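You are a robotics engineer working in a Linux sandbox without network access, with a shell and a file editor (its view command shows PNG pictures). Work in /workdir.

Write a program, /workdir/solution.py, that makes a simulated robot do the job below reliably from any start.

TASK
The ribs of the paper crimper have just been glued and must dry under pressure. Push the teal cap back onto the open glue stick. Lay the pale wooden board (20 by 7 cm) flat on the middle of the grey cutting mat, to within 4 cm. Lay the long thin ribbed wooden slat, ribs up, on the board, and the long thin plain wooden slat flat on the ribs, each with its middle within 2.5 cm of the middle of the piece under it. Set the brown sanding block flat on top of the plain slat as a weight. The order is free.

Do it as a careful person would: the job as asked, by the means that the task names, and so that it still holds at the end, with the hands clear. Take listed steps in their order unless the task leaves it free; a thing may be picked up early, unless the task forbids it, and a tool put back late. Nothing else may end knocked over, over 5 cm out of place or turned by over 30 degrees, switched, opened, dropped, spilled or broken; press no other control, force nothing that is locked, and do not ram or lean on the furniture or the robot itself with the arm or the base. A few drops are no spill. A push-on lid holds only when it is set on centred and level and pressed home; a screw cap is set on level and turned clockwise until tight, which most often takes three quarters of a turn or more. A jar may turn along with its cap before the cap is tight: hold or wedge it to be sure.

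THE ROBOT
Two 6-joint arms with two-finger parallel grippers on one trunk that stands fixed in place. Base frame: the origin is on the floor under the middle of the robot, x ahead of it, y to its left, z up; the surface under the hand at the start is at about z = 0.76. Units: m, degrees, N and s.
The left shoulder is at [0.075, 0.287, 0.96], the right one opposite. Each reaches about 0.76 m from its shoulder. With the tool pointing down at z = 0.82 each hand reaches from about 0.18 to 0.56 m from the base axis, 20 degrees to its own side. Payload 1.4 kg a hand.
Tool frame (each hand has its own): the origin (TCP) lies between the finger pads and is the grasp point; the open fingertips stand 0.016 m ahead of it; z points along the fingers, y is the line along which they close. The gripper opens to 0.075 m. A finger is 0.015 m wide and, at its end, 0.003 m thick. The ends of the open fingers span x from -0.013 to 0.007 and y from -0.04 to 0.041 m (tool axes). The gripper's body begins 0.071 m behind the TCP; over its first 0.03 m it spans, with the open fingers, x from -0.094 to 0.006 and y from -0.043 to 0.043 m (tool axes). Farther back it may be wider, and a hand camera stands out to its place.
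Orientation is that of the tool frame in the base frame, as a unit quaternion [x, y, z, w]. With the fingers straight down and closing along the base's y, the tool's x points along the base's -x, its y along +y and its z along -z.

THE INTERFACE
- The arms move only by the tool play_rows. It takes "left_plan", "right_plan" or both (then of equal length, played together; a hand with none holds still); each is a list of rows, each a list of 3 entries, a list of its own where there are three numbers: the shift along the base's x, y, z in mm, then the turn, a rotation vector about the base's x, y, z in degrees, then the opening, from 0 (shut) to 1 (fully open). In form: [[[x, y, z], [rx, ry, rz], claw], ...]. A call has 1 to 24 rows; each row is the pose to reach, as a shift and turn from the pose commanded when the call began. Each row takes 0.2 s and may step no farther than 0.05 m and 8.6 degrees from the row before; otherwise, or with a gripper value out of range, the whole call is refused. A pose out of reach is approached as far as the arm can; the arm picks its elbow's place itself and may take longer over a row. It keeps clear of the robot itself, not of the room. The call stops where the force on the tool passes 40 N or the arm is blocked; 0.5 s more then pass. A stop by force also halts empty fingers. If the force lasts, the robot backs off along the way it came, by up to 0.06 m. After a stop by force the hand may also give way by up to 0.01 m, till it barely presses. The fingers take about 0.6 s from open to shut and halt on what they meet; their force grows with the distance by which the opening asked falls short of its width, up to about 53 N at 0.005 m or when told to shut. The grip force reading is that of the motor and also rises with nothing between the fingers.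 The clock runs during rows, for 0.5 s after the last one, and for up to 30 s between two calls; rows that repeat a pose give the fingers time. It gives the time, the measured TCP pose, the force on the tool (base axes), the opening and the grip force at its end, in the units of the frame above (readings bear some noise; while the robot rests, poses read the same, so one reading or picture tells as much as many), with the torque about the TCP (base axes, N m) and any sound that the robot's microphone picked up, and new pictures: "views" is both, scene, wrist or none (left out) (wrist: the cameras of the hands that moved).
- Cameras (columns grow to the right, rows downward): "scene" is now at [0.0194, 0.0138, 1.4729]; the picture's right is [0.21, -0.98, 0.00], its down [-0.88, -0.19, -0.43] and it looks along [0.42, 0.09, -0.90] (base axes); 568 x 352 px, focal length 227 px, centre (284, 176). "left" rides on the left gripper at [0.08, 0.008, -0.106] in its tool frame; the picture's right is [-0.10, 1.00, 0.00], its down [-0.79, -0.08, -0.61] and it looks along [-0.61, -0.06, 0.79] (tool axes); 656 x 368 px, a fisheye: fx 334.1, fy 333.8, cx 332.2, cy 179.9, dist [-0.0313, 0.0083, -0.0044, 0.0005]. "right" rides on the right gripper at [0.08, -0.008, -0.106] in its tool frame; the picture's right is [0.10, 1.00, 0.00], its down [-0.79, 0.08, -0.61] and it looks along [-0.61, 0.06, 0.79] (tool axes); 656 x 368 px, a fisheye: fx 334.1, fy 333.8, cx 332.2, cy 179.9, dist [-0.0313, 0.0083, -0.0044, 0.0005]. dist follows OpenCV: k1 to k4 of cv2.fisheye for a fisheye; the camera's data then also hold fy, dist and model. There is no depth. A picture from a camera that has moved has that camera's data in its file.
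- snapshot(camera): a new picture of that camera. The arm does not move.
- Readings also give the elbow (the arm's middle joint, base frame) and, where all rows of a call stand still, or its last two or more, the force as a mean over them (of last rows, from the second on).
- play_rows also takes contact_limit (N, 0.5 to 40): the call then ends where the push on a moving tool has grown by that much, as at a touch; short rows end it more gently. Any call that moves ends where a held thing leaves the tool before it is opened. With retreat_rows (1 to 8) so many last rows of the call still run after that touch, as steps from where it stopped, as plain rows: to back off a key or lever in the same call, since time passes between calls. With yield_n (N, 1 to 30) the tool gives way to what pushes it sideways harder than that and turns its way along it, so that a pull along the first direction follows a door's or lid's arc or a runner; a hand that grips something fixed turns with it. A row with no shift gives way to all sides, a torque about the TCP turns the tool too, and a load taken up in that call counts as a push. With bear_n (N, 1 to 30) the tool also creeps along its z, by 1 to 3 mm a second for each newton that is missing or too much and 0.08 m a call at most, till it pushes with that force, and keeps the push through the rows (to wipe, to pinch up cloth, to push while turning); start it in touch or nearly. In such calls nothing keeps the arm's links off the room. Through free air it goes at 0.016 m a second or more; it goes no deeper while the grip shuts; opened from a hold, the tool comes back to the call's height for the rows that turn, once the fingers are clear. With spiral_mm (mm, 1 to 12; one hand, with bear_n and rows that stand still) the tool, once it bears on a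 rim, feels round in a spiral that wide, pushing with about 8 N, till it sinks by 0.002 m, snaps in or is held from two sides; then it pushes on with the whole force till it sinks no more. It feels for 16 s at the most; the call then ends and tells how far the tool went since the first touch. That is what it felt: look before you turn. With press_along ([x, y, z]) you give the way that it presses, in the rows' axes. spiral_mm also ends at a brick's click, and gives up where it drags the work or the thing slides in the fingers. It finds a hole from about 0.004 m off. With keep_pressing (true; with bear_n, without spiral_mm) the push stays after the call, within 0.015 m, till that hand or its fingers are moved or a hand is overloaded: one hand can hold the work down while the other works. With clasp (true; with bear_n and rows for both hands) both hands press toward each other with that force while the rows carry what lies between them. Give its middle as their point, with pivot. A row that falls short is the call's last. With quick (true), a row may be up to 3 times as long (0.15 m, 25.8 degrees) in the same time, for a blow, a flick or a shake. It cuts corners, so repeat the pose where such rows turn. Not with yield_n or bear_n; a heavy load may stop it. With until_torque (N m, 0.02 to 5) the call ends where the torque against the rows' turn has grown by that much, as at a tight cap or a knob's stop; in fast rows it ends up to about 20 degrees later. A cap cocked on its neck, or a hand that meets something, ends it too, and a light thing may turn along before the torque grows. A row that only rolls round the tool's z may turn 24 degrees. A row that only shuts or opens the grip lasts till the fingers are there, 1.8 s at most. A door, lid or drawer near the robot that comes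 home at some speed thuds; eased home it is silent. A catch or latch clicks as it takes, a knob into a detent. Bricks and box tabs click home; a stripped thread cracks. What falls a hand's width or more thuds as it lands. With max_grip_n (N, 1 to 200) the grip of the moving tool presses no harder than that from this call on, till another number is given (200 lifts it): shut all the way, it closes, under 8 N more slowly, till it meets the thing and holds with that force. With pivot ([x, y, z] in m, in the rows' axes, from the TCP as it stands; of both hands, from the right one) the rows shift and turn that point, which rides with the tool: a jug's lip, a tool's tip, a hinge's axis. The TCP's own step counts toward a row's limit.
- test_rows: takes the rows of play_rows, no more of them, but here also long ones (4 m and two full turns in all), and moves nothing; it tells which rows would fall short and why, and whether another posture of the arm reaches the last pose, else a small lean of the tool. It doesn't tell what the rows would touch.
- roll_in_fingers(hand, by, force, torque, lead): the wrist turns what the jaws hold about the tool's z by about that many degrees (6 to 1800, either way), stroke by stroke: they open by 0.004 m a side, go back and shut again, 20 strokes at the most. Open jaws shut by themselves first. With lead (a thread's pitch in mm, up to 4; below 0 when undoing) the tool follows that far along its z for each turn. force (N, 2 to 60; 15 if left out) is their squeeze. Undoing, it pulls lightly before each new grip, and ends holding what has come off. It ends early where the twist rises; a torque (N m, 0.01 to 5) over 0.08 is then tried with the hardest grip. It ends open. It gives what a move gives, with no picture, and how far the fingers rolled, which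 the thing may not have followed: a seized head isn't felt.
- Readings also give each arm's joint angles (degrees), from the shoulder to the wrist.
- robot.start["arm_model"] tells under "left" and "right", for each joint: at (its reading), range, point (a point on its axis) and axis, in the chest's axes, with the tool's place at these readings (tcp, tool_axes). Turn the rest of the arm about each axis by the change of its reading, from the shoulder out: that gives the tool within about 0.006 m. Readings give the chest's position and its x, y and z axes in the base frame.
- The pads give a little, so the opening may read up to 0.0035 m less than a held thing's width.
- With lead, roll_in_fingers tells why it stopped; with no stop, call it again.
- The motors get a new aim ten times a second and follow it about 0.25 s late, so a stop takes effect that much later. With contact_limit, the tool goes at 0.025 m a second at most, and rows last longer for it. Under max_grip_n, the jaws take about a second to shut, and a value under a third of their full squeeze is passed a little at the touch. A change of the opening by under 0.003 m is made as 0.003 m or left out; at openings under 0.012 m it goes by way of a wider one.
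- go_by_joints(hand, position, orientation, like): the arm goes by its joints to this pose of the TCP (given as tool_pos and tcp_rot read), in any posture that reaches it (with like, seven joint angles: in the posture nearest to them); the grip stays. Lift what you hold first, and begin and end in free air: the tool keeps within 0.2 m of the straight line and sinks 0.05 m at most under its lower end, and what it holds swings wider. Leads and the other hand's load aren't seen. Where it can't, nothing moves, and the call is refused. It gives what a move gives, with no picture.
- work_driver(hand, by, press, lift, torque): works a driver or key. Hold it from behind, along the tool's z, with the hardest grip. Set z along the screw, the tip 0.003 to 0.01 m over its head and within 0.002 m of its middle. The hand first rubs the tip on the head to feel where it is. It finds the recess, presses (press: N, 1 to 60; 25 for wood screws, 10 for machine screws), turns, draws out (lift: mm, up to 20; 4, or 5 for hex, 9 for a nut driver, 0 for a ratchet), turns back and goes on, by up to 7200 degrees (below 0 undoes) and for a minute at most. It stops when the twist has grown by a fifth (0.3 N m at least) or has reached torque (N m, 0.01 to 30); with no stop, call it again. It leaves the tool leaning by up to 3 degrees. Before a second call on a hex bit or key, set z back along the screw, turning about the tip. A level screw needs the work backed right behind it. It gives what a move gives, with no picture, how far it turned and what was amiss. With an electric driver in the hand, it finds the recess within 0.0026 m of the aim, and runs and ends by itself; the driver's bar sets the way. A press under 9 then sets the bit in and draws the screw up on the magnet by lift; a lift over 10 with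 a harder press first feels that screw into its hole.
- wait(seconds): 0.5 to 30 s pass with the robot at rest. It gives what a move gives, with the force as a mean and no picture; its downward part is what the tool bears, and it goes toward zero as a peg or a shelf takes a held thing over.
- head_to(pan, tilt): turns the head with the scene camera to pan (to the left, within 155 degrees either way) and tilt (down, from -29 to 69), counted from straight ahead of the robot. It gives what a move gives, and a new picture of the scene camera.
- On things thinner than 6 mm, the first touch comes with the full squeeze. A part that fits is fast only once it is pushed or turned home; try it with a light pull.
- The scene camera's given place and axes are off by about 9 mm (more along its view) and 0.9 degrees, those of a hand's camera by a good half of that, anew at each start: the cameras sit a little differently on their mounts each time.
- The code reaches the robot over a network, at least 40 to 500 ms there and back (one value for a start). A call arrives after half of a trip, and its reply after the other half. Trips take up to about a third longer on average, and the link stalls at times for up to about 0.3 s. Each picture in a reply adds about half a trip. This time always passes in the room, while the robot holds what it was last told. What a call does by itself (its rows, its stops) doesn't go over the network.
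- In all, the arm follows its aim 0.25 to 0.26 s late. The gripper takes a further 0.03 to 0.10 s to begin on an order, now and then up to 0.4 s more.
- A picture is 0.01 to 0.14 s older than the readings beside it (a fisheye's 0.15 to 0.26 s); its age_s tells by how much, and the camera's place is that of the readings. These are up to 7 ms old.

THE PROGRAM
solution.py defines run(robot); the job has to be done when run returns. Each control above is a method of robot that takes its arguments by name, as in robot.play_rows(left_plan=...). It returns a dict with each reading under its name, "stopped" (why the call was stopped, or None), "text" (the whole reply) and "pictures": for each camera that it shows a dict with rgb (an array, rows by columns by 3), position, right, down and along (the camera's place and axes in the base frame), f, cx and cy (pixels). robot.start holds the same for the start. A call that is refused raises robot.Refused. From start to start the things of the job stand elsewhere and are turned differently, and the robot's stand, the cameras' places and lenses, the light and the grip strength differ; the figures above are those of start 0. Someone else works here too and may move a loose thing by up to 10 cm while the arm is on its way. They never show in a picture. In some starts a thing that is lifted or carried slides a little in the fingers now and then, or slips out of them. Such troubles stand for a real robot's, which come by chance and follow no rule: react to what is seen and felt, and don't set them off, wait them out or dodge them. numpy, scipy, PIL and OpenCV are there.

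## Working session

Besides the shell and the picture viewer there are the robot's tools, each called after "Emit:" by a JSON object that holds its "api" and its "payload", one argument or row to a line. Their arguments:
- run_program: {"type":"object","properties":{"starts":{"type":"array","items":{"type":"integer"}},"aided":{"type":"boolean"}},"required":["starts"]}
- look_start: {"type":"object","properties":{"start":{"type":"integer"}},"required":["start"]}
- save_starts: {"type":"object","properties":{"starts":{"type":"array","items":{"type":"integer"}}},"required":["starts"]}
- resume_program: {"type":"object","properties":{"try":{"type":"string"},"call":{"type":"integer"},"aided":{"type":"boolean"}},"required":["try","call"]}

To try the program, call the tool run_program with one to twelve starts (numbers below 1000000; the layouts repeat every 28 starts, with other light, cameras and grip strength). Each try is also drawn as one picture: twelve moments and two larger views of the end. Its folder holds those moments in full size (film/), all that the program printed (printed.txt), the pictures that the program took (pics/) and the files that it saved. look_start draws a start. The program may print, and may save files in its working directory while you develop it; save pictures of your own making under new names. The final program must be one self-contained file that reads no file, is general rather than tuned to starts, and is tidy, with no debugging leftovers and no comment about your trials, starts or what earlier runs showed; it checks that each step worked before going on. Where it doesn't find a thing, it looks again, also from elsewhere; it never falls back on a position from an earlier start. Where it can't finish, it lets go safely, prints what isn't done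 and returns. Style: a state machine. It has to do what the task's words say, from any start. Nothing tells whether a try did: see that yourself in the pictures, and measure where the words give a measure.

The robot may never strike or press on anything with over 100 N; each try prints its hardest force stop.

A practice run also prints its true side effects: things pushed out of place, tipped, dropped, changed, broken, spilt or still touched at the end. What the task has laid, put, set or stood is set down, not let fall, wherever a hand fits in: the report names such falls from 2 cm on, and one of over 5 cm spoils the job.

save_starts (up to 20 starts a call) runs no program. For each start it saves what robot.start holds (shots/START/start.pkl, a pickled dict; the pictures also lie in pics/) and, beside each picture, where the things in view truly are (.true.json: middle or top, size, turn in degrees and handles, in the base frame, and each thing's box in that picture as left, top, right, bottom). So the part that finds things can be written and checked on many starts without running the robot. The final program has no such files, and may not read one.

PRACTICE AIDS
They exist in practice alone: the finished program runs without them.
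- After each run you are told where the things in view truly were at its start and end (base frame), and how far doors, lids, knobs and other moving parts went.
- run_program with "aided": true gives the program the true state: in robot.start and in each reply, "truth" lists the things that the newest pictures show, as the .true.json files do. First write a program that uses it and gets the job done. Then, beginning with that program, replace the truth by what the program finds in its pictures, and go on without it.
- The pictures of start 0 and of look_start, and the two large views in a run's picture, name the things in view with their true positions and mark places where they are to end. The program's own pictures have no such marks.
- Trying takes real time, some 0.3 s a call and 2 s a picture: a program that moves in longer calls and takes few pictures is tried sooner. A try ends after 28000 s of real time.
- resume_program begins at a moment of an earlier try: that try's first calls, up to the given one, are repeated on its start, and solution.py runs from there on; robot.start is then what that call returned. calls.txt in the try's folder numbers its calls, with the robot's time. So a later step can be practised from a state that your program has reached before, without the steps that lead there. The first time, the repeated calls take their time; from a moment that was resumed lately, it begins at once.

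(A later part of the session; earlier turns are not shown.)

```bash
cd /workdir && sed -n 28,135p src/e_planning.py; cat src/f_motion.py
```

```text
    points: np.ndarray
    margins: np.ndarray
    sags: np.ndarray = 0.0

    @staticmethod
    def of_hand(opening):
        z = np.array([16, 8, 0, -10, -20, -32, -45, -58, -70])
        back, thick = np.interp(-z, (-16, 23, 70), (-7, -36, -72)), np.interp(-z, (-16, 14, 58), (3, 7, 24))
        finger = np.concatenate([np.stack([7 + k * (back - 7), thick, z], 1) for k in (0, 0.5, 1)]) / 1000
        fingers = np.r_[on_finger(finger, 1, opening), on_finger(finger, -1, opening)]
        housing = combinations(np.linspace(-0.094, 0.01, 5), np.linspace(-0.046, 0.046, 5), (-0.071, -0.105))
        camera = np.array([[0.05, 0, -0.125], [0.086, 0, -0.113]])
        return Body(np.r_[fingers, housing, camera],
                    np.r_[0.0055 - 0.08 * fingers[:, 2], np.full(len(housing), 0.014), 0.03, 0.032])

    def carrying(self, thing, held):
        cloud = held.apply(thing.cloud)
        return Body(np.r_[self.points, cloud], np.r_[self.margins, np.full(len(cloud), 0.01)],
                    np.r_[0 * self.margins, 0.5 * norm(cloud - PAD_MIDDLE)])


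def tips_below(axes, opening):
    """How far the fingertips reach under the TCP."""
    tips = np.r_[on_finger(TIP_CORNERS, 1, opening), on_finger(TIP_CORNERS, -1, opening)]
    return TIP_SKIN - (axes[..., 2, :] @ tips.T).min(-1)


def ways_to_hold(thing, leaning):
    """Tool poses in the thing's frame, and how awkward each is."""
    reach = max(thing.length / 2 - (0.013 if thing.width < 0.03 else 0.035), 0)
    offsets = np.linspace(-reach, reach, 1 + 2 * round(reach / 0.015))
    yaws = np.arange(-180, 180, 15) if thing.round else (0, 180)
    steepest = np.degrees(np.arcsin(min((thing.height - 0.003) / thing.width, 0.33))) if leaning else 0
    yaw, tilt, lean, offset = combinations(yaws, TILTS, np.unique(steepest * np.linspace(-1, 1, 7)), offsets).T
    axes = tool_axes(yaw, tilt, lean)
    places = offset[:, None] * X - axes @ PAD_MIDDLE
    places[:, 2] = np.where(lean == 0, thing.tips_at, 0.001) + tips_below(axes, thing.opening)
    droop = offset / (0.08 if thing.width < 0.03 else 0.2 * thing.length)
    return Pose(places, axes), droop ** 2 + ((tilt - 14) / 20) ** 2 + (lean / 8) ** 2


def rate(arm, tools, body, obstacles):
    """Cost of coming down to each tool pose; infinite where the arm or the hand doesn't get there."""
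    spare = np.minimum(arm.joints_for(tools)[1], arm.joints_for(tools.shifted(HOVER * Z))[1])
    cost = np.full(spare.shape, np.inf)
    within = spare > 2
    points = tools[within].apply(body.points)
    room = np.full(points.shape[:-1], 1.0)
    for obstacle in [*obstacles, arm.platform()]:
        room = np.minimum(room, np.maximum(obstacle.gap(points), points[..., 2] - obstacle.top))
    room = (room - body.margins).min(-1)
    cost[within] = np.where(room > 0, (4 / spare[within]) ** 2 + 2 * np.maximum(1 - room / 0.012, 0), np.inf)
    return cost


def in_the_way(thing, others):
    return [other for other in others if other.name != thing.name and other.top > thing.bottom + 0.0025]


@dataclass
class Transfer:
    """Which arm takes which thing how, and where it puts it."""

    arm: Arm
    thing: Thing
    grasp: Pose
    target: Pose
    cost: float

    @property
    def body(self):
        return Body.of_hand(self.thing.width).carrying(self.thing, self.grasp.inverse())

    def dearer(self, more):
        return replace(self, cost=self.cost + more)


def cheapest_first(transfers):
    return sorted(transfers, key=lambda transfer: transfer.cost)


class Picks:
    """The ways in which the arms can take a thing where it lies; with no pose, anywhere."""

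    def __init__(self, arms, thing, others, leaning=False):
        self.thing, self.hand = thing, Body.of_hand(thing.opening)
        grasps, awkward = ways_to_hold(thing, leaning)
        self.options = []
        for arm in arms:
            cost = awkward
            if thing.pose is not None:
                cost = cost + rate(arm, thing.pose @ grasps, self.hand, in_the_way(thing, others))
            if np.isfinite(cost).any():
                self.options.append((arm, grasps[np.isfinite(cost)], cost[np.isfinite(cost)]))

    def to(self, target, others, least_gap=0.01):
        """The transfers to the target, cheapest first."""
        placed = self.thing.at(target)
        obstacles = in_the_way(placed, others)
        if any(placed.gap_to(obstacle) < least_gap for obstacle in obstacles):
            return []
        transfers = []
        for (arm, grasps, cost), flip in itertools.product(self.options, (0,) if placed.round else (0, 180)):
            pose = target.turned(Z, flip)
            cost = cost + rate(arm, pose @ grasps, self.hand, obstacles)
            transfers += [Transfer(arm, self.thing, grasps[k], pose, cost[k]) for k in np.argsort(cost)[:3] if cost[k] < np.inf]
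        return cheapest_first(transfers)
# ---------------------------------------------------------------- moving

FAST, CAREFUL, SLOW = 0.022, 0.012, 0.003
PARKED = {"left": Pose(np.array([0.22, 0.44, 1.0]), tool_axes(30, 10)),
          "right": Pose(np.array([0.25, -0.34, 1.02]), tool_axes(-5, 10))}


class Driver:
    """Moves the arms, keeping track of what each was last told."""

    def __init__(self, robot, arms):
        self.robot, self.arms = robot, arms
        self.heard = ""

    def read(self, reply):
        for arm in self.arms:
            arm.read(reply)
        self.heard += str(reply.get("heard") or "")

    def play(self, arm, aims, **options):
        steps = arm.forward(np.array(aims)).minus(arm.forward(arm.aim))
        rows = [[(1000 * step[:3]).tolist(), step[3:].tolist(), float(arm.claw)] for step in steps]
        reply = self.robot.play_rows(**{f"{arm.name}_plan": rows}, views="none", **options)
        self.read(reply)
        arm.aim = aims[-1]
        if reply["stopped"] or "out of reach" in reply["text"]:
            arm.aim = arm.joints
            raise Trouble(f"the {arm.name} arm was stopped: {reply['stopped'] or 'out of reach'}")

    def settle(self):
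        """Waits till the arms are at rest, since pictures are older than the readings."""
        for _ in range(4):
            before = [arm.joints for arm in self.arms]
            self.read(self.robot.wait(seconds=0.5))
            if all(abs(arm.joints - joints).max() < 0.3 for arm, joints in zip(self.arms, before)):
                break

    def follow(self, arm, poses, pace):
        """Goes through stacked tool poses at `pace` m a row, easing in and out and leading the joints' friction."""
        path = np.vstack([arm.joints, arm.joints_for(poses)[0]])
        tools = arm.forward(path)
        steps = tools[1:].minus(tools[:-1])
        turns = np.maximum(norm(steps[:, 3:]), 0.7 * abs(np.diff(path, axis=0)).max(1))
        marks = np.r_[0, np.cumsum(np.maximum(norm(steps[:, :3]) / pace, turns / min(3.8, 800 * pace)))]
        calls = int(marks[-1] // 22) + 1
        u = np.linspace(0, 1, max(3, int(marks[-1] / calls) + 2))[1:]
        for call in range(calls):
            times = marks[-1] * (call + u - 0.6 * np.sin(2 * np.pi * u) / (2 * np.pi)) / calls
            aims, lead, before = [], arm.aim - arm.joints, arm.joints
            for joints in np.stack([np.interp(times, marks, column) for column in path.T], 1):
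                lead, before = np.clip(lead + 5 * (joints - before), -JOINT_LAG, JOINT_LAG), joints
                aims.append(joints + lead)
            self.play(arm, aims + aims[-1:])

    def line(self, arm, goal, pace):
        start = arm.pose
        self.follow(arm, start.nudged(np.linspace(0, 1, 13)[1:, None] * goal.minus(start)), pace)

    def reach(self, arm, goal, pace):
        """Goes along a line, and makes up for what the joints' friction leaves undone."""
        self.line(arm, goal, pace)
        for _ in range(3):
            if norm(arm.pose.p - goal.p) > 0.0018:
                aim = arm.aim + 0.8 * (arm.joints_for(goal)[0] - arm.joints)
                self.play(arm, [(arm.aim + aim) / 2, aim, aim])

    def steer(self, arm, aim, pose):
        """Takes a new aim, corrected so as to keep the tool straight over the pose."""
        drift = arm.joints - arm.joints_for(pose.shifted((arm.pose.p[2] - pose.p[2]) * Z))[0]
        aim = aim - 0.6 * drift
        self.play(arm, [(arm.aim + aim) / 2, aim, aim])

    def lower(self, arm, pose, more):
        """Lowers the aim by some metres more, wherever the tool gets to."""
        self.steer(arm, arm.inverse(arm.forward(arm.aim).shifted(-more * Z)), pose)

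    def press(self, arm, pose, more):
        """Presses straight down by some newtons more."""
        tool, points, axes = arm.chain(arm.joints)
        self.steer(arm, arm.aim + np.degrees(np.cross(axes, tool.p - points) @ (-more * Z) / JOINT_STIFFNESS), pose)

    def relax(self, arm):
        """Takes back a push."""
        aim = arm.joints + np.clip(arm.aim - arm.joints, -JOINT_LAG, JOINT_LAG)
        self.play(arm, [arm.aim + (aim - arm.aim) * u for u in (0.3, 0.6, 1, 1)])

    def touch_down(self, arm, goal, deepest):
        """Lowers the hand to the goal and on, till it is held up; gives how far over the goal that is."""
        self.line(arm, goal.shifted(-0.003 * Z), SLOW)
        for depth in np.arange(0.003, deepest, 0.002):
            over = arm.pose.p[2] - goal.p[2]
            if over + depth > 0.002 and (over < 0.0015 or depth > 0.008):
                return over
            self.lower(arm, goal, 0.002)
        raise Trouble("the hand finds nothing to rest on")

    def grip(self, arm, opening, squeeze=None):
        arm.claw = min(opening / FULL_OPENING, 1.0)
        self.play(arm, [arm.aim] * 3, **({"max_grip_n": squeeze} if squeeze else {}))
```

```bash
cd /workdir && cat src/h_job.py
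```

```text
# ---------------------------------------------------------------- the job

MOST_SETBACKS = 14
MOST_DECISIONS = 60


class State(Enum):
    SURVEY = auto()
    SEARCH = auto()
    DECIDE = auto()
    APPROACH = auto()
    GRASP = auto()
    CARRY = auto()
    PRESS_CAP = auto()
    SET_DOWN = auto()
    RELEASE = auto()
    RECOVER = auto()
    CONFIRM = auto()
    GIVE_UP = auto()
    DONE = auto()


class Job:
    """The state machine. Each state is the method of its name and gives the next state."""

    def __init__(self, robot):
        self.robot = robot
        self.arms = [Arm(name, robot.start) for name in ("left", "right")]
        self.driver = Driver(robot, self.arms)
        self.sight = Sight(self.driver)
        self.transfer = self.first_grasp = self.layout = self.stick_home = self.stick_left_at = None
        self.planned_on, self.failed = {}, []
        self.setbacks = self.decisions = 0

    def run(self):
        state = State.SURVEY
        while state is not State.DONE:
            try:
                state = getattr(self, state.name.lower())()
            except (Trouble, self.robot.Refused) as trouble:
                print(f"{state.name}: {trouble}")
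                self.setbacks += 1
                state = State.RECOVER if self.setbacks <= MOST_SETBACKS else State.GIVE_UP

    # ---- states

    def survey(self):
        for arm in self.arms:
            self.park(arm)
        self.sight.survey()
        return State.SEARCH

    def search(self):
        """Looks with the hands till both arms are calibrated and all things are found."""
        last_seen = [self.scene[name].pose.p for name in self.sight.missing() if name in self.scene]
        for point in last_seen + lookouts(self.sight.mat):
            arm = self.arms[int(point[1] < self.sight.mat.p[1])]
            if self.sight.missing() or not arm.calibrated:
                self.look_at(arm, point, bearing(point - arm.base))
        if self.sight.missing():
            raise Trouble("not found: " + ", ".join(self.sight.missing()))
        if not all(arm.calibrated for arm in self.arms):
            raise Trouble("a hand's camera does not make out the mat")
        return State.DECIDE

    def decide(self):
        self.transfer = None
        self.decisions += 1
        if self.decisions > MOST_DECISIONS:
            return State.GIVE_UP
        if self.sight.missing():
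            return State.SURVEY
        self.watch_stick()
        if not self.left_to_do():
            return State.CONFIRM
        self.transfer = self.next_transfer()
        self.planned_on = dict(self.scene)
        return State.APPROACH

    def approach(self):
        arm, thing = self.transfer.arm, self.transfer.thing
        tool = thing.pose @ self.transfer.grasp
        self.park(self.other(arm))
        self.look_at(arm, (thing.pose.p + tool.p) / 2, tool_angles(tool.R)[0])
        if self.disturbed():
            return State.DECIDE
        self.driver.grip(arm, thing.opening)
        self.travel(arm, self.pick_pose().shifted(HOVER * Z))
        self.sight.look(arm)
        return State.DECIDE if self.disturbed() else State.GRASP

    def grasp(self):
        arm, thing = self.transfer.arm, self.scene[self.transfer.thing.name]
        tool = self.pick_pose()
        self.driver.reach(arm, tool.shifted(0.01 * Z), CAREFUL)
        if thing.tips_at == 0 and thing.bottom < MAT_TOP + BOARD.height + 0.001:
            over = self.driver.touch_down(arm, tool, 0.012)
            thing = thing.at(thing.pose.shifted(over * Z))
        else:
            self.driver.reach(arm, tool, SLOW)
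            over = arm.pose.p[2] - tool.p[2]
        if over > 0.004:
            raise Trouble(f"the fingers were held up over the {thing.name}")
        self.driver.grip(arm, 0, thing.squeeze)
        self.first_grasp = seated_grasp(thing, arm.pose, self.transfer.grasp)
        self.transfer = replace(self.transfer, thing=thing, grasp=self.first_grasp)
        self.check_hold()
        self.driver.line(arm, arm.pose.shifted(0.015 * Z), 2 * SLOW)
        shift = drawing_out(self.transfer, self.scene.values())
        if shift.any():
            self.driver.line(arm, arm.pose.shifted(shift), 2 * SLOW)
            self.transfer = replace(self.transfer, thing=thing.at(thing.pose.shifted(shift)))
        self.look_in_hand()
        return State.CARRY

    def carry(self):
        arm, thing, grasp = self.transfer.arm, self.transfer.thing, self.transfer.grasp
        lift = (TIP - SEAT + 0.028) if thing.name == CAP.name else CARRY_GAP
        way, cost = carrying_route(self.transfer, arm.pose, self.place_pose().shifted(lift * Z), self.scene.values(), self.sight.mat)
        if cost == np.inf:
            raise Trouble(f"there is no way to carry the {thing.name}")
        for leg in legs(arm.pose, way, thing):
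            if displacement(thing.at(grasp.inverse()), thing.at(self.transfer.grasp.inverse())) > 0.008:
                return State.CARRY
            self.driver.follow(arm, leg, CAREFUL)
            self.look_in_hand()
        return State.PRESS_CAP if thing.name == CAP.name else State.SET_DOWN

    def press_cap(self):
        arm = self.transfer.arm
        for height in (TIP + 0.022, TIP + 0.009):
            self.driver.reach(arm, self.cap_at(height, 0, CAP_TILT), SLOW)
            self.look_in_hand()
        self.driver.heard = ""
        self.driver.reach(arm, self.cap_at(NECK + 0.005, 0, CAP_TILT), SLOW)
        for step in ((NECK - 0.002, -0.003, CAP_TILT), (NECK - 0.005, -0.001, CAP_TILT / 2), (SEAT + 0.004, 0, 0)):
            goal = self.cap_at(*step)
            self.driver.line(arm, goal, SLOW)
            if arm.pose.p[2] - goal.p[2] > 0.007 and "snap" not in self.driver.heard:
                raise Trouble("the cap does not go over the glue stick's neck")
        self.driver.touch_down(arm, self.cap_at(SEAT + 0.002, 0, 0), 0.014)
        for _ in range(11):
            if "snap" in self.driver.heard:
                self.sight.note_capped()
                return State.RELEASE
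            self.driver.press(arm, goal, 2.5)
        raise Trouble("the cap did not snap home")

    def set_down(self):
        arm, thing, target = self.transfer.arm, self.transfer.thing, self.transfer.target
        self.driver.line(arm, self.place_pose().shifted(0.01 * Z), 2 * SLOW)
        self.look_in_hand()
        goal = self.place_pose()
        if thing.slat:
            # Fingertips that touched the piece beneath would drag it along as they open.
            tips = goal.p[2] - tips_below(goal.R, thing.width) - target.p[2]
            self.driver.reach(arm, goal.shifted(max(TIP_CLEARANCE - tips, 0) * Z), SLOW)
        else:
            self.driver.touch_down(arm, goal, 0.03)
        if arm.pose.p[2] - goal.p[2] > 0.025:
            raise Trouble(f"the {thing.name} was held up over its place")
        self.sight.note_placed(thing.at(target))
        self.stick_left_at = self.scene[STICK.name].pose.p
        return State.RELEASE

    def release(self):
        arm, thing = self.transfer.arm, self.transfer.thing
        self.let_go(arm, thing.opening)
        self.sight.look(arm)
        self.look_at(arm, self.transfer.target.p, tool_angles(arm.pose.R)[0])
        return State.DECIDE

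    def recover(self):
        self.free_hand()
        self.failed += [(self.transfer.arm, self.transfer.thing.name)] if self.transfer else []
        self.transfer = self.layout = None
        return State.SURVEY

    def confirm(self):
        for arm in self.arms:
            self.park(arm)
        self.sight.survey()
        if self.sight.missing() or self.left_to_do():
            return State.SEARCH
        print("Done: the cap is on, and the board, both slats and the block are stacked on the mat.")
        return State.DONE

    def give_up(self):
        for step in (self.free_hand, partial(self.free_hand, go_back=False), *(partial(self.park, arm) for arm in self.arms)):
            with suppress(Trouble, self.robot.Refused):
                step()
        print("Not done: " + ("; ".join(self.left_to_do()) or "the last check"))
        return State.DONE

    # ---- deciding

    @property
    def scene(self):
        return self.sight.scene

    def left_to_do(self):
        steps = [f"the {thing.name} is not in its place" for thing in STACK[stacked(self.scene, self.sight.mat):]]
        if not self.sight.capped:
            steps.insert(0, "the cap is not on the glue stick")
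        if self.stick_home is not None and norm(self.scene[STICK.name].pose.p - self.stick_home) > 0.047:
            steps.append("the glue stick is not back in its place")
        return steps

    def watch_stick(self):
        """The glue stick belongs where it stood, or where someone else has put it."""
        place = self.scene[STICK.name].pose.p
        if self.stick_home is None or (self.stick_left_at is not None and norm(place - self.stick_left_at) > 0.02):
            self.stick_home, self.layout = place, None
        self.stick_left_at = place

    def next_transfer(self):
        mat, things = self.sight.mat, list(self.scene.values())
        stick = self.scene[STICK.name]
        if not self.sight.capped:
            return self.chosen(CAP, capping_transfers(self.arms, self.scene[CAP.name], stick, things))
        level = stacked(self.scene, mat)
        if level == len(STACK):
            return self.chosen(STICK, homing_transfers(self.arms, stick, self.stick_home, things))
        if self.layout is None:
            self.layout = plan_layout(self.arms, mat, self.scene, level, self.stick_home)
        board, standing = self.layout
        if apart(standing.pose, stick.pose) > 0.008:
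            return self.chosen(STICK, Picks(self.arms, stick, things).to(standing.pose, things))
        if level and apart(board, self.scene[BOARD.name].pose) < 0.008:
            board = self.scene[BOARD.name].pose
        else:
            level = 0
        thing = self.scene[STACK[level].name]
        for later in (self.scene[later.name] for later in STACK[:level:-1]):
            if lane(board).gap_to(later) < 0 or (later.bottom > thing.bottom + 0.002 and later.gap_to(thing) < 0):
                return self.chosen(later, parking_transfers(self.arms, mat, later, things, board))
        target = board if level == 0 else place_on(self.scene, level)
        transfer = self.best(Picks(self.arms, thing, things).to(target, things))
        return transfer or self.chosen(thing, parking_transfers(self.arms, mat, thing, things, board))

    def best(self, transfers):
        """An arm that has failed with a thing more than once is second choice for it."""
        transfers = [transfer.dearer(3 * max(self.failed.count((transfer.arm, transfer.thing.name)) - 1, 0)) for transfer in transfers]
        return easiest(cheapest_first(transfers), self.scene.values(), self.sight.mat)

    def chosen(self, thing, transfers):
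        transfer = self.best(transfers)
        if transfer is None:
            raise Trouble(f"there is no way to move the {thing.name}")
        return transfer

    def moved(self):
        """The things that are not where they were when the transfer was planned, as they lay then."""
        return [thing for name, thing in self.planned_on.items()
                if name in self.sight.missing() or displacement(thing, self.scene[name]) > 0.012]

    def disturbed(self):
        if self.moved():
            self.layout = None
        return bool(self.moved())

    # ---- doing

    def pick_pose(self):
        return self.scene[self.transfer.thing.name].pose @ self.transfer.grasp

    def place_pose(self):
        return self.transfer.target @ self.transfer.grasp

    def other(self, arm):
        return self.arms[arm is self.arms[0]]

    def cap_at(self, height, ahead, tilt):
        """The tool's pose that holds the cap's rim at this height on the glue stick."""
        rim = Pose(self.scene[STICK.name].pose.p + height * Z, self.transfer.target.R)
        tool = rim @ tipped_cap(self.transfer.grasp, tilt) @ self.transfer.grasp
        return tool.shifted(ahead * heading(tool_angles(tool.R)[0]))

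    def travel(self, arm, goal):
        """Moves an empty hand; while things are missing, it keeps over them if it can."""
        floors = [MAT_TOP + KINDS[name].height + 0.015 for name in self.sight.missing()]
        for floor in (max([MAT_TOP + CARRY_GAP] + floors), MAT_TOP + CARRY_GAP):
            way, cost = route(arm, arm.pose, goal, Body.of_hand(arm.opening), self.scene.values(), floor, self.sight.mat)
            if cost < np.inf:
                return self.driver.follow(arm, way.then(goal), FAST)
        raise Trouble(f"the {arm.name} hand finds no way")

    def park(self, arm):
        if norm(arm.pose.p - PARKED[arm.name].p) > 0.04:
            self.travel(arm, PARKED[arm.name])

    def look_at(self, arm, point, yaw):
        """Looks at the point from above, if the arm gets there."""
        pose = viewpoint(arm, point, yaw)
        if pose is not None:
            self.park(self.other(arm))
            self.travel(arm, pose)
            if arm.claw < 1:
                self.driver.grip(arm, FULL_OPENING)
            self.sight.look(arm)

    def check_hold(self):
        thing, opening = self.transfer.thing, self.transfer.arm.opening
        if not -0.005 < opening - thing.width < 0.006:
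            raise Trouble(f"the {thing.name} is not held: the fingers are {1000 * opening:.0f} mm apart")

    def look_in_hand(self):
        self.check_hold()
        grasp = self.sight.look_in_hand(self.transfer.arm, self.transfer.thing, self.transfer.grasp)
        self.transfer = replace(self.transfer, grasp=grasp)
        placed = self.transfer.thing.at(self.transfer.target)
        if abs(swing(placed, grasp, self.first_grasp)) > MOST_SWING:
            raise Trouble(f"the {placed.name} has swung in the fingers")
        for thing in self.moved():
            if thing.name != placed.name and min(placed.gap_to(thing), placed.gap_to(self.scene[thing.name])) < 0.01:
                raise Trouble(f"the {thing.name} has been moved")

    def free_hand(self, go_back=True):
        """Puts a held thing back where it was taken from, or else down under the hand, and opens the hand."""
        if self.first_grasp is None:
            return
        arm, thing = self.transfer.arm, self.transfer.thing
        self.driver.relax(arm)
        grasp = unswung(thing, self.transfer.grasp, self.first_grasp)
        held = thing.at(arm.pose @ grasp.inverse())
        if arm.opening < 0.004:
            self.sight.note_lost(held)
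        elif not (go_back and self.put_back(arm, thing.pose @ grasp)):
            under = [other.top for other in self.scene.values() if other.name != held.name and other.gap_to(held) < 0]
            self.driver.touch_down(arm, arm.pose.shifted((max([MAT_TOP] + under) - held.bottom) * Z), 0.03)
            self.sight.note_lost(held)
        if thing.name == STICK.name:
            self.stick_left_at = None
        self.let_go(arm, min(max(thing.opening, arm.opening + 0.015), FULL_OPENING))

    def put_back(self, arm, origin):
        """Whether there was a way back."""
        if apart(arm.pose, origin) > 0.01:
            way, cost = carrying_route(self.transfer, arm.pose, origin.shifted(CARRY_GAP * Z), self.scene.values(), self.sight.mat)
            if cost == np.inf:
                return False
            self.driver.follow(arm, way, CAREFUL)
        self.driver.touch_down(arm, origin, 0.03)
        return True

    def let_go(self, arm, opening):
        self.driver.relax(arm)
        self.driver.grip(arm, opening)
        self.first_grasp = None
        self.driver.line(arm, arm.pose.shifted(HOVER * Z), 2 * SLOW)


def run(robot):
    Job(robot).run()
```

```bash
cd /workdir && cat src/c_0things.py src/g_sight.py; cat dev/t_plan.py; cat dev/tracer.py
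```

```text
# ---------------------------------------------------------------- things

TABLE_TOP = 0.760
MAT_TOP = 0.762
MAT_HALF = np.array([0.161, 0.237])
# Hues: redness and its spread, blueness and its spread.
WOOD, RIBS, CORK = (0.01, 0.04, -0.33, 0.09), (0.06, 0.06, -0.41, 0.11), (0.22, 0.065, -0.32, 0.16)
TEAL, PURPLE = (-0.4, 0.16, 0.0, 0.25), (0.4, 0.16, 0.55, 0.19)


@dataclass(frozen=True, eq=False)
class Thing:
    """A box or an upright cylinder. Its pose is the middle of its underside, x along its length."""

    name: str
    length: float
    width: float
    height: float
    hue: tuple = None
    tips_at: float = 0.0
    opening: float = 0.0
    squeeze: float = 0.0
    pose: Pose = None

    def at(self, pose):
        return replace(self, pose=pose)

    @property
    def round(self):
        return self.length == self.width

    @property
    def slat(self):
        return self.length > 10 * self.width

    @property
    def half(self):
        return np.array([self.length, self.width]) / 2

    @property
    def bottom(self):
        return self.pose.p[2]

    @property
    def top(self):
        return self.bottom + self.height

    @cached_property
    def cloud(self):
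        """Points that fill the underside, in the thing's own frame."""
        if self.round:
            return heading(np.arange(0, 360, 30)) * self.width / 2
        return combinations(*(np.linspace(-half, half, 2 + int(half / 0.008)) for half in self.half), [0])

    @cached_property
    def corners(self):
        """Those of the underside, counterclockwise."""
        if self.round:
            return heading(np.arange(0, 360, 12)) * self.width / 2
        return np.array([(1, 1, 0), (-1, 1, 0), (-1, -1, 0), (1, -1, 0)]) * [*self.half, 0]

    def gap(self, points):
        """Level distance of points from the outline, below zero inside it."""
        local = abs((points - self.pose.p) @ self.pose.R[:, :2])
        if self.round:
            return norm(local) - self.width / 2
        beyond = local - self.half
        return norm(np.maximum(beyond, 0)) + np.minimum(beyond.max(-1), 0)

    def gap_to(self, other):
        return min(self.gap(other.pose.apply(other.cloud)).min(), other.gap(self.pose.apply(self.cloud)).min())

    def hides(self, eye, points, margin=0.002):
        """Whether the thing stands between the eye and each of the points."""
        to_local = self.pose.inverse()
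        start = to_local.apply(eye) - self.height / 2 * Z
        ray = to_local.apply(points) - self.height / 2 * Z - start + 1e-9
        half = np.array([*self.half, self.height / 2]) + [margin, margin, 0]
        near, far = (-np.sign(ray) * half - start) / ray, (np.sign(ray) * half - start) / ray
        return np.maximum(near.max(-1), 0) < np.minimum(far.min(-1), 0.998)


BOARD = Thing("board", 0.2, 0.06, 0.012, WOOD, tips_at=0.002, opening=0.075, squeeze=50)
RIBBED = Thing("ribbed slat", 0.292, 0.02, 0.005, RIBS, tips_at=0.0, opening=0.038, squeeze=50)
PLAIN = Thing("plain slat", 0.292, 0.02, 0.003, WOOD, tips_at=0.0, opening=0.038, squeeze=50)
BLOCK = Thing("sanding block", 0.11, 0.062, 0.03, CORK, tips_at=0.005, opening=0.075, squeeze=40)
CAP = Thing("cap", 0.025, 0.025, 0.024, TEAL, tips_at=0.007, opening=0.045, squeeze=30)
STICK = Thing("glue stick", 0.025, 0.025, 0.094, TEAL, tips_at=0.06, opening=0.045, squeeze=20)
STACK = (BOARD, RIBBED, PLAIN, BLOCK)
THINGS = STACK + (STICK, CAP)
KINDS = {thing.name: thing for thing in THINGS}

# Heights on the glue stick: the cap's rim when it is home, the top of the neck, the top of the glue.
SEAT, NECK, TIP = 0.070, 0.081, 0.089
OPEN_STICK = replace(STICK, height=TIP, hue=PURPLE)
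PLATFORM = Thing("the robot's own platform", 0.33, 0.9, 0.85, pose=level_pose(0, 0, 0, 0))


def covered(eye, points, things, margin):
    """Which of the points some thing hides from the eye."""
    return np.any([np.zeros(points.shape[:-1], bool)] + [thing.hides(eye, points, margin) for thing in things], 0)


def on_mat(mat, points, margin=0.0):
    return (abs((points - mat.p) @ mat.R[:, :2]) < MAT_HALF - margin).all(-1)


def resting(thing, mat, others):
    """The thing at the height of what lies under its middle."""
    on_the_mat = on_mat(mat, thing.pose.apply(thing.cloud)).mean() > 0.25
    lower = [piece.name for piece in STACK[:list(KINDS).index(thing.name)]]
    tops = [other.top for other in others if other.name in lower and other.gap(thing.pose.p) < 0 and other.top < thing.bottom + 0.013]
    return thing.at(level_pose(*thing.pose.p[:2], max([MAT_TOP if on_the_mat else TABLE_TOP] + tops), thing.pose.yaw))


# ---------------------------------------------------------------- keeping track

HEAD_POSES = ((0, 58), (-12, 52), (12, 64), (12, 48), (-12, 66))
WORK_REACH, MOVE_REACH = 0.36, 0.13
BLIND_ZONE = replace(PLATFORM, length=PLATFORM.length + 0.06)


def mat_border(mat):
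    """Strips along the mat's edges, where from afar its colour and the table's blend into that of wood."""
    return [Thing("border", 2 * MAT_HALF[1 - k % 2], 0.022, 0.005, pose=mat @ level_pose(*MAT_HALF[k % 2] * heading(90 * k), 90 * k + 90))
            for k in range(4)]


@dataclass
class Sighting:
    """A guess at a thing's place, and how the picture bears it out."""

    guess: Thing
    fit: Fit

    @staticmethod
    def of(view, guess, others):
        return Sighting(guess, fit_lying(view, guess, others))

    @property
    def support(self):
        """The fit's support, counted in as many marks as it takes to know the thing."""
        return self.fit.support / (11 + 60 * self.guess.length)

    @property
    def thing(self):
        return self.guess.at(slid(self.guess, self.fit.x))

    @property
    def shows_end(self):
        """Without an end in sight, the thing might lie anywhere along its length."""
        return np.linalg.inv(self.fit.information + np.eye(3))[0, 0] < 0.004 ** 2

    @property
    def clear(self):
        return self.shows_end and self.fit.share > (0.55 if self.guess.hue is CORK else 0.73)

    def blended(self, view):
        """Between the guess and the fit; the nearer the camera, the more the fit counts."""
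        scale = np.array([1, 1, np.degrees(2 / self.guess.length)])
        known = np.diag((0.0015 * scale) ** 2)
        noise = np.diag((0.0005 * (view.grain(self.guess.pose.p) / 0.0006) ** 2 * scale) ** 2)
        noise += np.linalg.inv(self.fit.information + np.diag((1 / scale) ** 2))
        precision = np.linalg.inv(known + noise)
        step = self.fit.x if self.fit.x @ precision @ self.fit.x > 9 else known @ precision @ self.fit.x
        return self.guess.at(slid(self.guess, step))


class Sight:
    """What the pictures have shown of the mat and the things."""

    def __init__(self, driver):
        self.driver = driver
        self.mat = None
        self.scene, self.whites = {}, {}
        self.doubted, self.ruled_out = set(KINDS), []
        self.capped = False

    def missing(self):
        return sorted(self.doubted)

    def things(self, held=None):
        return list({**self.scene, held.name: held}.values() if held else self.scene.values())

    def note_capped(self):
        self.capped = True
        self.doubted.discard(CAP.name)
        del self.scene[CAP.name]

    def note_placed(self, thing):
        self.scene[thing.name] = thing
        self.doubted.discard(thing.name)

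    def note_lost(self, thing):
        """The thing has left the hand at this pose, and may lie under it."""
        fallen = thing.at(level_pose(*thing.pose.p[:2], MAT_TOP, thing.pose.yaw))
        self.scene[thing.name] = resting(fallen, self.mat, [other for other in self.things() if other.name != thing.name])
        self.doubted.add(thing.name)

    def survey(self):
        """Looks with the head, from more sides while something is missing."""
        for pan, tilt in HEAD_POSES:
            view = View(self.driver.robot.head_to(pan=pan, tilt=tilt)["pictures"]["scene"])
            if self.place_head(view):
                self.balance(view, "scene", self.things())
                self.update(view)
                if not self.missing():
                    break
        if self.mat is None:
            raise Trouble("the cutting mat is not found")

    def place_head(self, view):
        mat = self.mat or find_mat(view)
        fit = register(view, mat, HEAD_DOUBT, self.things(), search=True)
        if fit.agreeing < 80 or fit.share < 0.6:
            return False
        self.mat, view.pose = mat, view.pose.nudged(fit.x)
        return True

    def hand_view(self, arm, held=None):
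        """A picture of the hand's camera, placed by the mat in it."""
        self.driver.settle()
        view = View(self.driver.robot.snapshot(camera=arm.name)["pictures"][arm.name])
        if held is None and arm.finger_fits < 4:
            arm.fit_fingers(view)
        arm.hide_hand(view)
        if arm.finger_fits:
            arm.learn(view, self.mat, self.things(held))
        self.balance(view, arm.name, self.things(held))
        return view

    def look(self, arm):
        view = self.hand_view(arm)
        if arm.calibrated:
            self.update(view)

    def look_in_hand(self, arm, thing, grasp):
        """Looks with a hand that holds the thing; gives the tool's pose in the thing's frame."""
        view = self.hand_view(arm, thing.at(arm.pose @ grasp.inverse()))
        tool = view.pose @ arm.camera_in_tool().inverse()
        grasp = fit_held(view, thing, tool, grasp, [other for other in self.things() if other.name != thing.name])
        self.update(view, thing.at(tool @ grasp.inverse()))
        return grasp

    def balance(self, view, camera, things):
        white = mat_white(view, self.mat, things)
        if white is not None:
            self.whites[camera] = white
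        view.balance(self.whites.get(camera, np.ones(3)))

    def update(self, view, held=None):
        """Checks each thing against the picture, and seeks those that are not where they were."""
        for kind in (STICK, CAP, BLOCK, BOARD, PLAIN, RIBBED):
            if (held and held.name == kind.name) or (kind is CAP and self.capped):
                continue
            others = [BLIND_ZONE, *(thing for thing in self.things(held) if thing.name != kind.name)]
            if kind.slat and not view.close:
                others += mat_border(self.mat)
            found = self.locate(view, OPEN_STICK if kind is STICK and not self.capped else kind, others)
            if found:
                self.note_placed(kind.at(found.pose))
            elif kind.name not in self.doubted and self.times_missed(self.scene[kind.name]) < 2:
                self.doubted.add(kind.name)
                self.ruled_out += [self.scene[kind.name]] * view.close

    def locate(self, view, kind, others):
        """The thing where the picture shows it, or where it was if that can't be seen; None if it is gone."""
        last = kind.at(self.scene[kind.name].pose if kind.name in self.scene else self.mat)
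        sure = kind.name not in self.doubted
        enough = 0.7 if kind is RIBBED else 1
        best = kept = Sighting.of(view, last, others)
        well_seen = view.faces(last.pose.p)
        borne_out = kept.support > 1 and kept.fit.share > 0.93 if well_seen and not kind.round else kept.fit.share > 0.6
        if not (sure and borne_out):
            guesses = candidates(view, last, MOVE_REACH, 20, others)
            if not sure:
                guesses += candidates(view, kind.at(self.mat), WORK_REACH, 90, others)
            least = max(enough, 1.05 * kept.support + 0.2) if sure else enough
            for guess in guesses:
                for sighting in self.clear_sightings(view, guess, last if sure else None, others):
                    if sighting.support > least and self.credible(view, sighting.thing, others):
                        best, least = sighting, sighting.support
        if best is not kept:
            turned = 0 if kind.round else wrap(best.thing.pose.yaw - last.pose.yaw, 180)
            return kind.at(level_pose(*best.thing.pose.p, last.pose.yaw + turned))
        if kept.support < -0.5 and kept.fit.share < 0.35 and not (kind.round and may_still_stand(view, last, others)):
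            return None
        if not (sure or kind.name in self.scene and kept.support > enough and kept.clear and self.credible(view, last, others)):
            return None
        return kept.blended(view) if well_seen and kept.fit.share > 0.55 and kept.fit.agreeing >= 12 else last

    def clear_sightings(self, view, guess, last, others):
        """A slat's ends are sought along its length; if none shows, it is left abreast of its last place."""
        def sighted(thing, along=0.0):
            return Sighting.of(view, resting(thing.at(slid(thing, (along, 0, 0))), self.mat, others), others)

        first = sighted(guess)
        if not guess.slat or first.support <= 0 or (first.clear and first.fit.share > 0.93):
            return [first] if first.clear else []
        clear = [sighting for sighting in (sighted(first.thing, along) for along in np.arange(-0.06, 0.061, 0.02)) if sighting.clear]
        if clear or last is None:
            return clear
        abreast = sighted(first.thing, first.thing.pose.inverse().apply(last.pose.p)[0])
        return [abreast] if abreast.fit.share > 0.9 else []

    def credible(self, view, thing, others):
        """The head's view does not count where a closer one has found nothing."""
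        return has_its_hue(view, thing, others) and (view.close or not self.times_missed(thing))

    def times_missed(self, thing):
        """How often a hand's view has missed the thing at this place; if it is found there time and again, that view errs."""
        return sum(gone.name == thing.name and gone.gap(thing.pose.p) < 0.005 for gone in self.ruled_out)


import sys,json,pickle,time,glob
exec(''.join(open(f).read() for f in sorted(glob.glob('/workdir/src/[a-f]_*.py'))))
np.set_printoptions(precision=3,suppress=True,linewidth=200)
NAMES={'scrap board':BOARD,'three-rib crimper slat':RIBBED,'spare slat':PLAIN,'sanding block':BLOCK,'glue stick':STICK,'glue stick cap':CAP}
def load(s):
    st=pickle.load(open(f'/workdir/shots/{s}/start.pkl','rb')); T={}
    for c in ['scene','left','right']:
        for t in json.load(open(f'/workdir/shots/{s}/pics/000_{c}.true.json'))['things']:
            if 'centre' in t and 'size' in t: T[t['name']]=t
    mat=level_pose(*T['cutting mat']['centre'][:2],MAT_TOP,T['cutting mat']['yaw'])
    scene={th.name:th.at(level_pose(*T[n]['centre'][:2],T[n]['foot_top_z'][0],T[n]['yaw'])) for n,th in NAMES.items()}
    return st,mat,scene
def desc(t):
    a=tool_angles(t.grasp.R); off=t.grasp.p[0]*np.cos(np.radians(a[0]))
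    return f'{t.thing.name[:7]}:{t.arm.name[0]} t{a[1]:.0f} l{a[2]:.0f} o{off*1e3:.0f} c{t.cost:.1f}'
def carry(t,scene,mat):
    r,c=whole_route(t,scene.values(),mat); d=drawing_out(t,scene.values())
    return (' d%s'%(d[:2]*1e3).round() if d.any() else '')+' h%.0f'%(((r@t.grasp.inverse()).p[:,2].max()-MAT_TOP)*1e3)
if __name__=='__main__':
  for s in map(int,sys.argv[1:] or range(28)):
    st,mat,scene=load(s); arms=[Arm(n,st) for n in('left','right')]; t0=time.time(); out=[]
    ts=capping_transfers(arms,scene['cap'],scene['glue stick'],list(scene.values())); t=easiest(ts,scene.values(),mat); out.append(desc(t) if t else 'CAPFAIL'); scene.pop('cap')
    home=scene['glue stick'].pose.p
    board,stick=plan_layout(arms,mat,scene,0,home); out.append(f'[yaw {board.yaw:.0f} off {apart(board,mat)*1e3:.0f} {time.time()-t0:.0f}s]')
    def do(ts,tag=''):
        t=easiest(ts,scene.values(),mat)
        if not t: out.append('FAIL'+tag+str(len(ts))); return
        out.append(tag+desc(t)+carry(t,scene,mat)); scene[t.thing.name]=t.thing.at(t.target)
    if stick is not scene['glue stick']: do(Picks(arms,scene['glue stick'],scene.values()).to(stick.pose,scene.values()),'*')
    for th in STACK[:0:-1]:
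        if lane(board).gap_to(scene[th.name])<0: do(parking_transfers(arms,mat,scene[th.name],list(scene.values()),board),'*park ')
    for placed in stack_on(board):
        ts=Picks(arms,scene[placed.name],scene.values()).to(placed.pose,scene.values())
        if not ts:
            do(parking_transfers(arms,mat,scene[placed.name],list(scene.values()),board),'*stage ')
            ts=Picks(arms,scene[placed.name],scene.values()).to(placed.pose,scene.values())
        do(ts)
    if norm(scene['glue stick'].pose.p-home)>.047:
        do(homing_transfers(arms,scene['glue stick'],home,list(scene.values())),'*home ')
        out.append('r%.0f gap%.0f'%(norm(scene['glue stick'].pose.p-home)*1e3,scene['glue stick'].gap_to(scene['sanding block'])*1e3))
    print(s,' | '.join(out),f'{time.time()-t0:.0f}s',flush=True)


# ======================= development only
import pickle,time
np.set_printoptions(precision=3,suppress=True,linewidth=200)
NAMES={'scrap board':BOARD,'three-rib crimper slat':RIBBED,'spare slat':PLAIN,'sanding block':BLOCK,'glue stick':STICK,'glue stick cap':CAP}
OUT=open('out.txt','w'); LOG=[]; STATE=['']; TRUTH={}; LASTPIC={}; JOB=[]; CLOCK=[0,0]
def say(*a): print(*a,file=OUT,flush=True)
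class Spy:
    def __init__(s,robot):
        s.r=robot; s.start=robot.start; s.Refused=robot.Refused; s.note(robot.start)
    def note(s,r):
        s.fresh=[t['name'] for t in r.get('truth') or [] if 'centre' in t and 'size' in t]
        TRUTH.update({t['name']:t for t in r.get('truth') or [] if 'centre' in t and 'size' in t})
        LASTPIC.update(r.get('pictures') or {}); CLOCK[0]=r.get('time_s',CLOCK[0])
    def __getattr__(s,n):
        def call(**k):
            CLOCK[1]+=1; r=getattr(s.r,n)(**k); s.note(r); return r
        return call
def _true(name,S):
    k=next(k for k,v in NAMES.items() if v.name==name)
    if k not in TRUTH or 'cutting mat' not in TRUTH: return None
    t,m=TRUTH[k],TRUTH['cutting mat']; tm=level_pose(*m['centre'][:2],MAT_TOP,m['yaw'])
    return S.mat@level_pose(0,0,0,round((tm.yaw-S.mat.yaw)/180)*180)@tm.inverse()@level_pose(*t['centre'],t['yaw']),t.get('tilt',0)
def _err(th,S):
    r=_true(th.name,S)
    if r is None: return None
    c=th.pose.apply([0,0,(.089 if th.name==STICK.name else th.height)/2]); ax=np.eye(3) if th.round else r[0].R
    return np.r_[(c-r[0].p)@ax*1e3,0 if th.round else wrap(th.pose.yaw-r[0].yaw,180),r[1]]
def _wrap():
    for st in State:
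        n=st.name.lower()
        if hasattr(Job,n):
            def w(self,f=getattr(Job,n),n=n):
                STATE[0]=n; t0=time.time(); JOB[:]=[self]
                try: r=f(self)
                except Exception as e: say('!!',n,repr(e),'call',CLOCK[1]); raise
                if n=='decide' and r is State.APPROACH:
                    t=self.transfer; a=tool_angles(t.grasp.R)
                    say(f'== {t.thing.name} {t.arm.name} tilt {a[1]:.0f} lean {a[2]:.0f} off {t.grasp.p[0]*np.cos(np.radians(a[0]))*1e3:.0f} cost {t.cost:.1f}',t.thing.pose.p,'%.0f'%t.thing.pose.yaw,'->',t.target.p,'%.0f'%t.target.yaw,'%.0fs'%(time.time()-t0),'t=%.0f call %d'%tuple(CLOCK))
                if n=='approach' and r is State.DECIDE: say('   disturbed',[(t.name,round(displacement(t,self.scene[t.name])*1e3)) for t in self.moved()])
                if n=='set_down':
                    t=self.transfer; g=self.place_pose(); a=t.arm.pose
                    if t.thing.slat: say('   touch',((a.p-g.p)@turn(Z,tool_angles(g.R)[0])*1e3).round(1),'tips %.1f'%((a.p[2]-tips_below(a.R,.02)-t.target.p[2])*1e3),'F',t.arm.force)
                if n=='release':
                    t=self.transfer; e=_err(t.thing.at(t.target),self.sight)
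                    if e is not None: say('   placed (target-true)',e.round(1))
                return r
            setattr(Job,n,w)
    def entry(S,cam,view,held,arm):
        pic=dict(LASTPIC[cam]); pic['rgb']=cv2.imencode('.png',np.asarray(pic['rgb'],np.uint8))[1].tobytes()
        e=dict(tag=STATE[0],cam=cam,pic=pic,T=dict(TRUTH),pose=(view.pose.p,view.pose.R),capped=S.capped,mat=(S.mat.p,S.mat.R),call=CLOCK[1],
               scene={n:(t.pose.p,t.pose.R) for n,t in S.scene.items()},doubted=set(S.doubted),hidden=np.packbits(view.hidden>.5),whites=dict(S.whites),held=None)
        if arm:
            c=arm.camera_in_tool(); e.update(tool=(arm.pose.p,arm.pose.R),mount=(c.p,c.R),opening=arm.opening,joints=arm.joints)
            if held: g=JOB[0].transfer.grasp; e['held']=(held.name,g.p,g.R); e['exact']=True
        LOG.append(e); return len(LOG)-1
    NOTE=['']
    f3=Arm.learn
    def learn(self,view,mat,things):
        p0=self.pose; f=f3(self,view,mat,things); j=self.pose.minus(p0)
        NOTE[0]=f'{f.agreeing}/{f.expected} j{norm(j[:3])*1e3:.1f}'; return f
    Arm.learn=learn
    f4=Sight.hand_view
    def hv(self,arm,held=None):
        v=f4(self,arm,held); v.k=entry(self,arm.name,v,held,arm); v.cam=arm.name
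        if not arm.calibrated: say('   look',v.k,arm.name[0],'uncalibrated',NOTE[0])
        return v
    Sight.hand_view=hv
    f6=Sight.place_head
    def ph(self,view):
        ok=f6(self,view); NOTE[0]=''
        if self.mat is not None: view.k=entry(self,'scene',view,None,None); view.cam='scene'
        if not ok: say('   head not placed')
        return ok
    Sight.place_head=ph
    f5=Sight.update
    def up(self,view,held=None):
        before=dict(self.scene); f5(self,view,held); o=[]; j=JOB[0]
        for n,t in self.scene.items():
            if held and n==held.name: t=held
            elif n in before and displacement(before[n],t)>.006: o.append(f'~{n[:6]}{displacement(before[n],t)*1e3:.0f}')
            e=_err(t,self); cur=j.transfer and j.transfer.thing.name==n
            if e is not None and (cur or (abs(e)>[10,6,3.5,3,3]).any()): o.append(f'{"*" if cur else ""}{n[:6]}{e.round(1 if cur else 0)}')
        if held: o.append('op%.1f'%(j.transfer.arm.opening*1e3))
        say('   look',view.k,view.cam[0],STATE[0][:5],NOTE[0],*o,self.missing() or '')
    Sight.update=up
    f0=Driver.touch_down
    def td(self,arm,goal,deepest):
        r=f0(self,arm,goal,deepest); say('   touch',((arm.pose.p-goal.p)@turn(Z,tool_angles(goal.R)[0])*1e3).round(1),'aim depth %.1f'%((arm.true_pose(arm.aim).p[2]-goal.p[2])*1e3),'F',arm.force); return r
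    Driver.touch_down=td
    f2=Driver.press
    def pr(self,arm,pose,more):
        f2(self,arm,pose,more); say('   press',((arm.pose.p-pose.p)@turn(Z,tool_angles(pose.R)[0])*1e3).round(1),(arm.aim-arm.joints).round(1)[1:4],'F',arm.force)
    Driver.press=pr
    f1=Driver.read
    def rd(self,reply):
        f1(self,reply)
        if reply.get('heard') or reply.get('stopped'): say('   HEARD/STOP',STATE[0],reply.get('heard'),reply.get('stopped'),reply['time_s'],[a.force for a in self.arms],[a.opening for a in self.arms])
    Driver.read=rd
_wrap()
def run(robot):
    try: Job(Spy(robot)).run()
    finally: pickle.dump(LOG,open('log.pkl','wb')); say('end t=%.0f call %d'%tuple(CLOCK))
```

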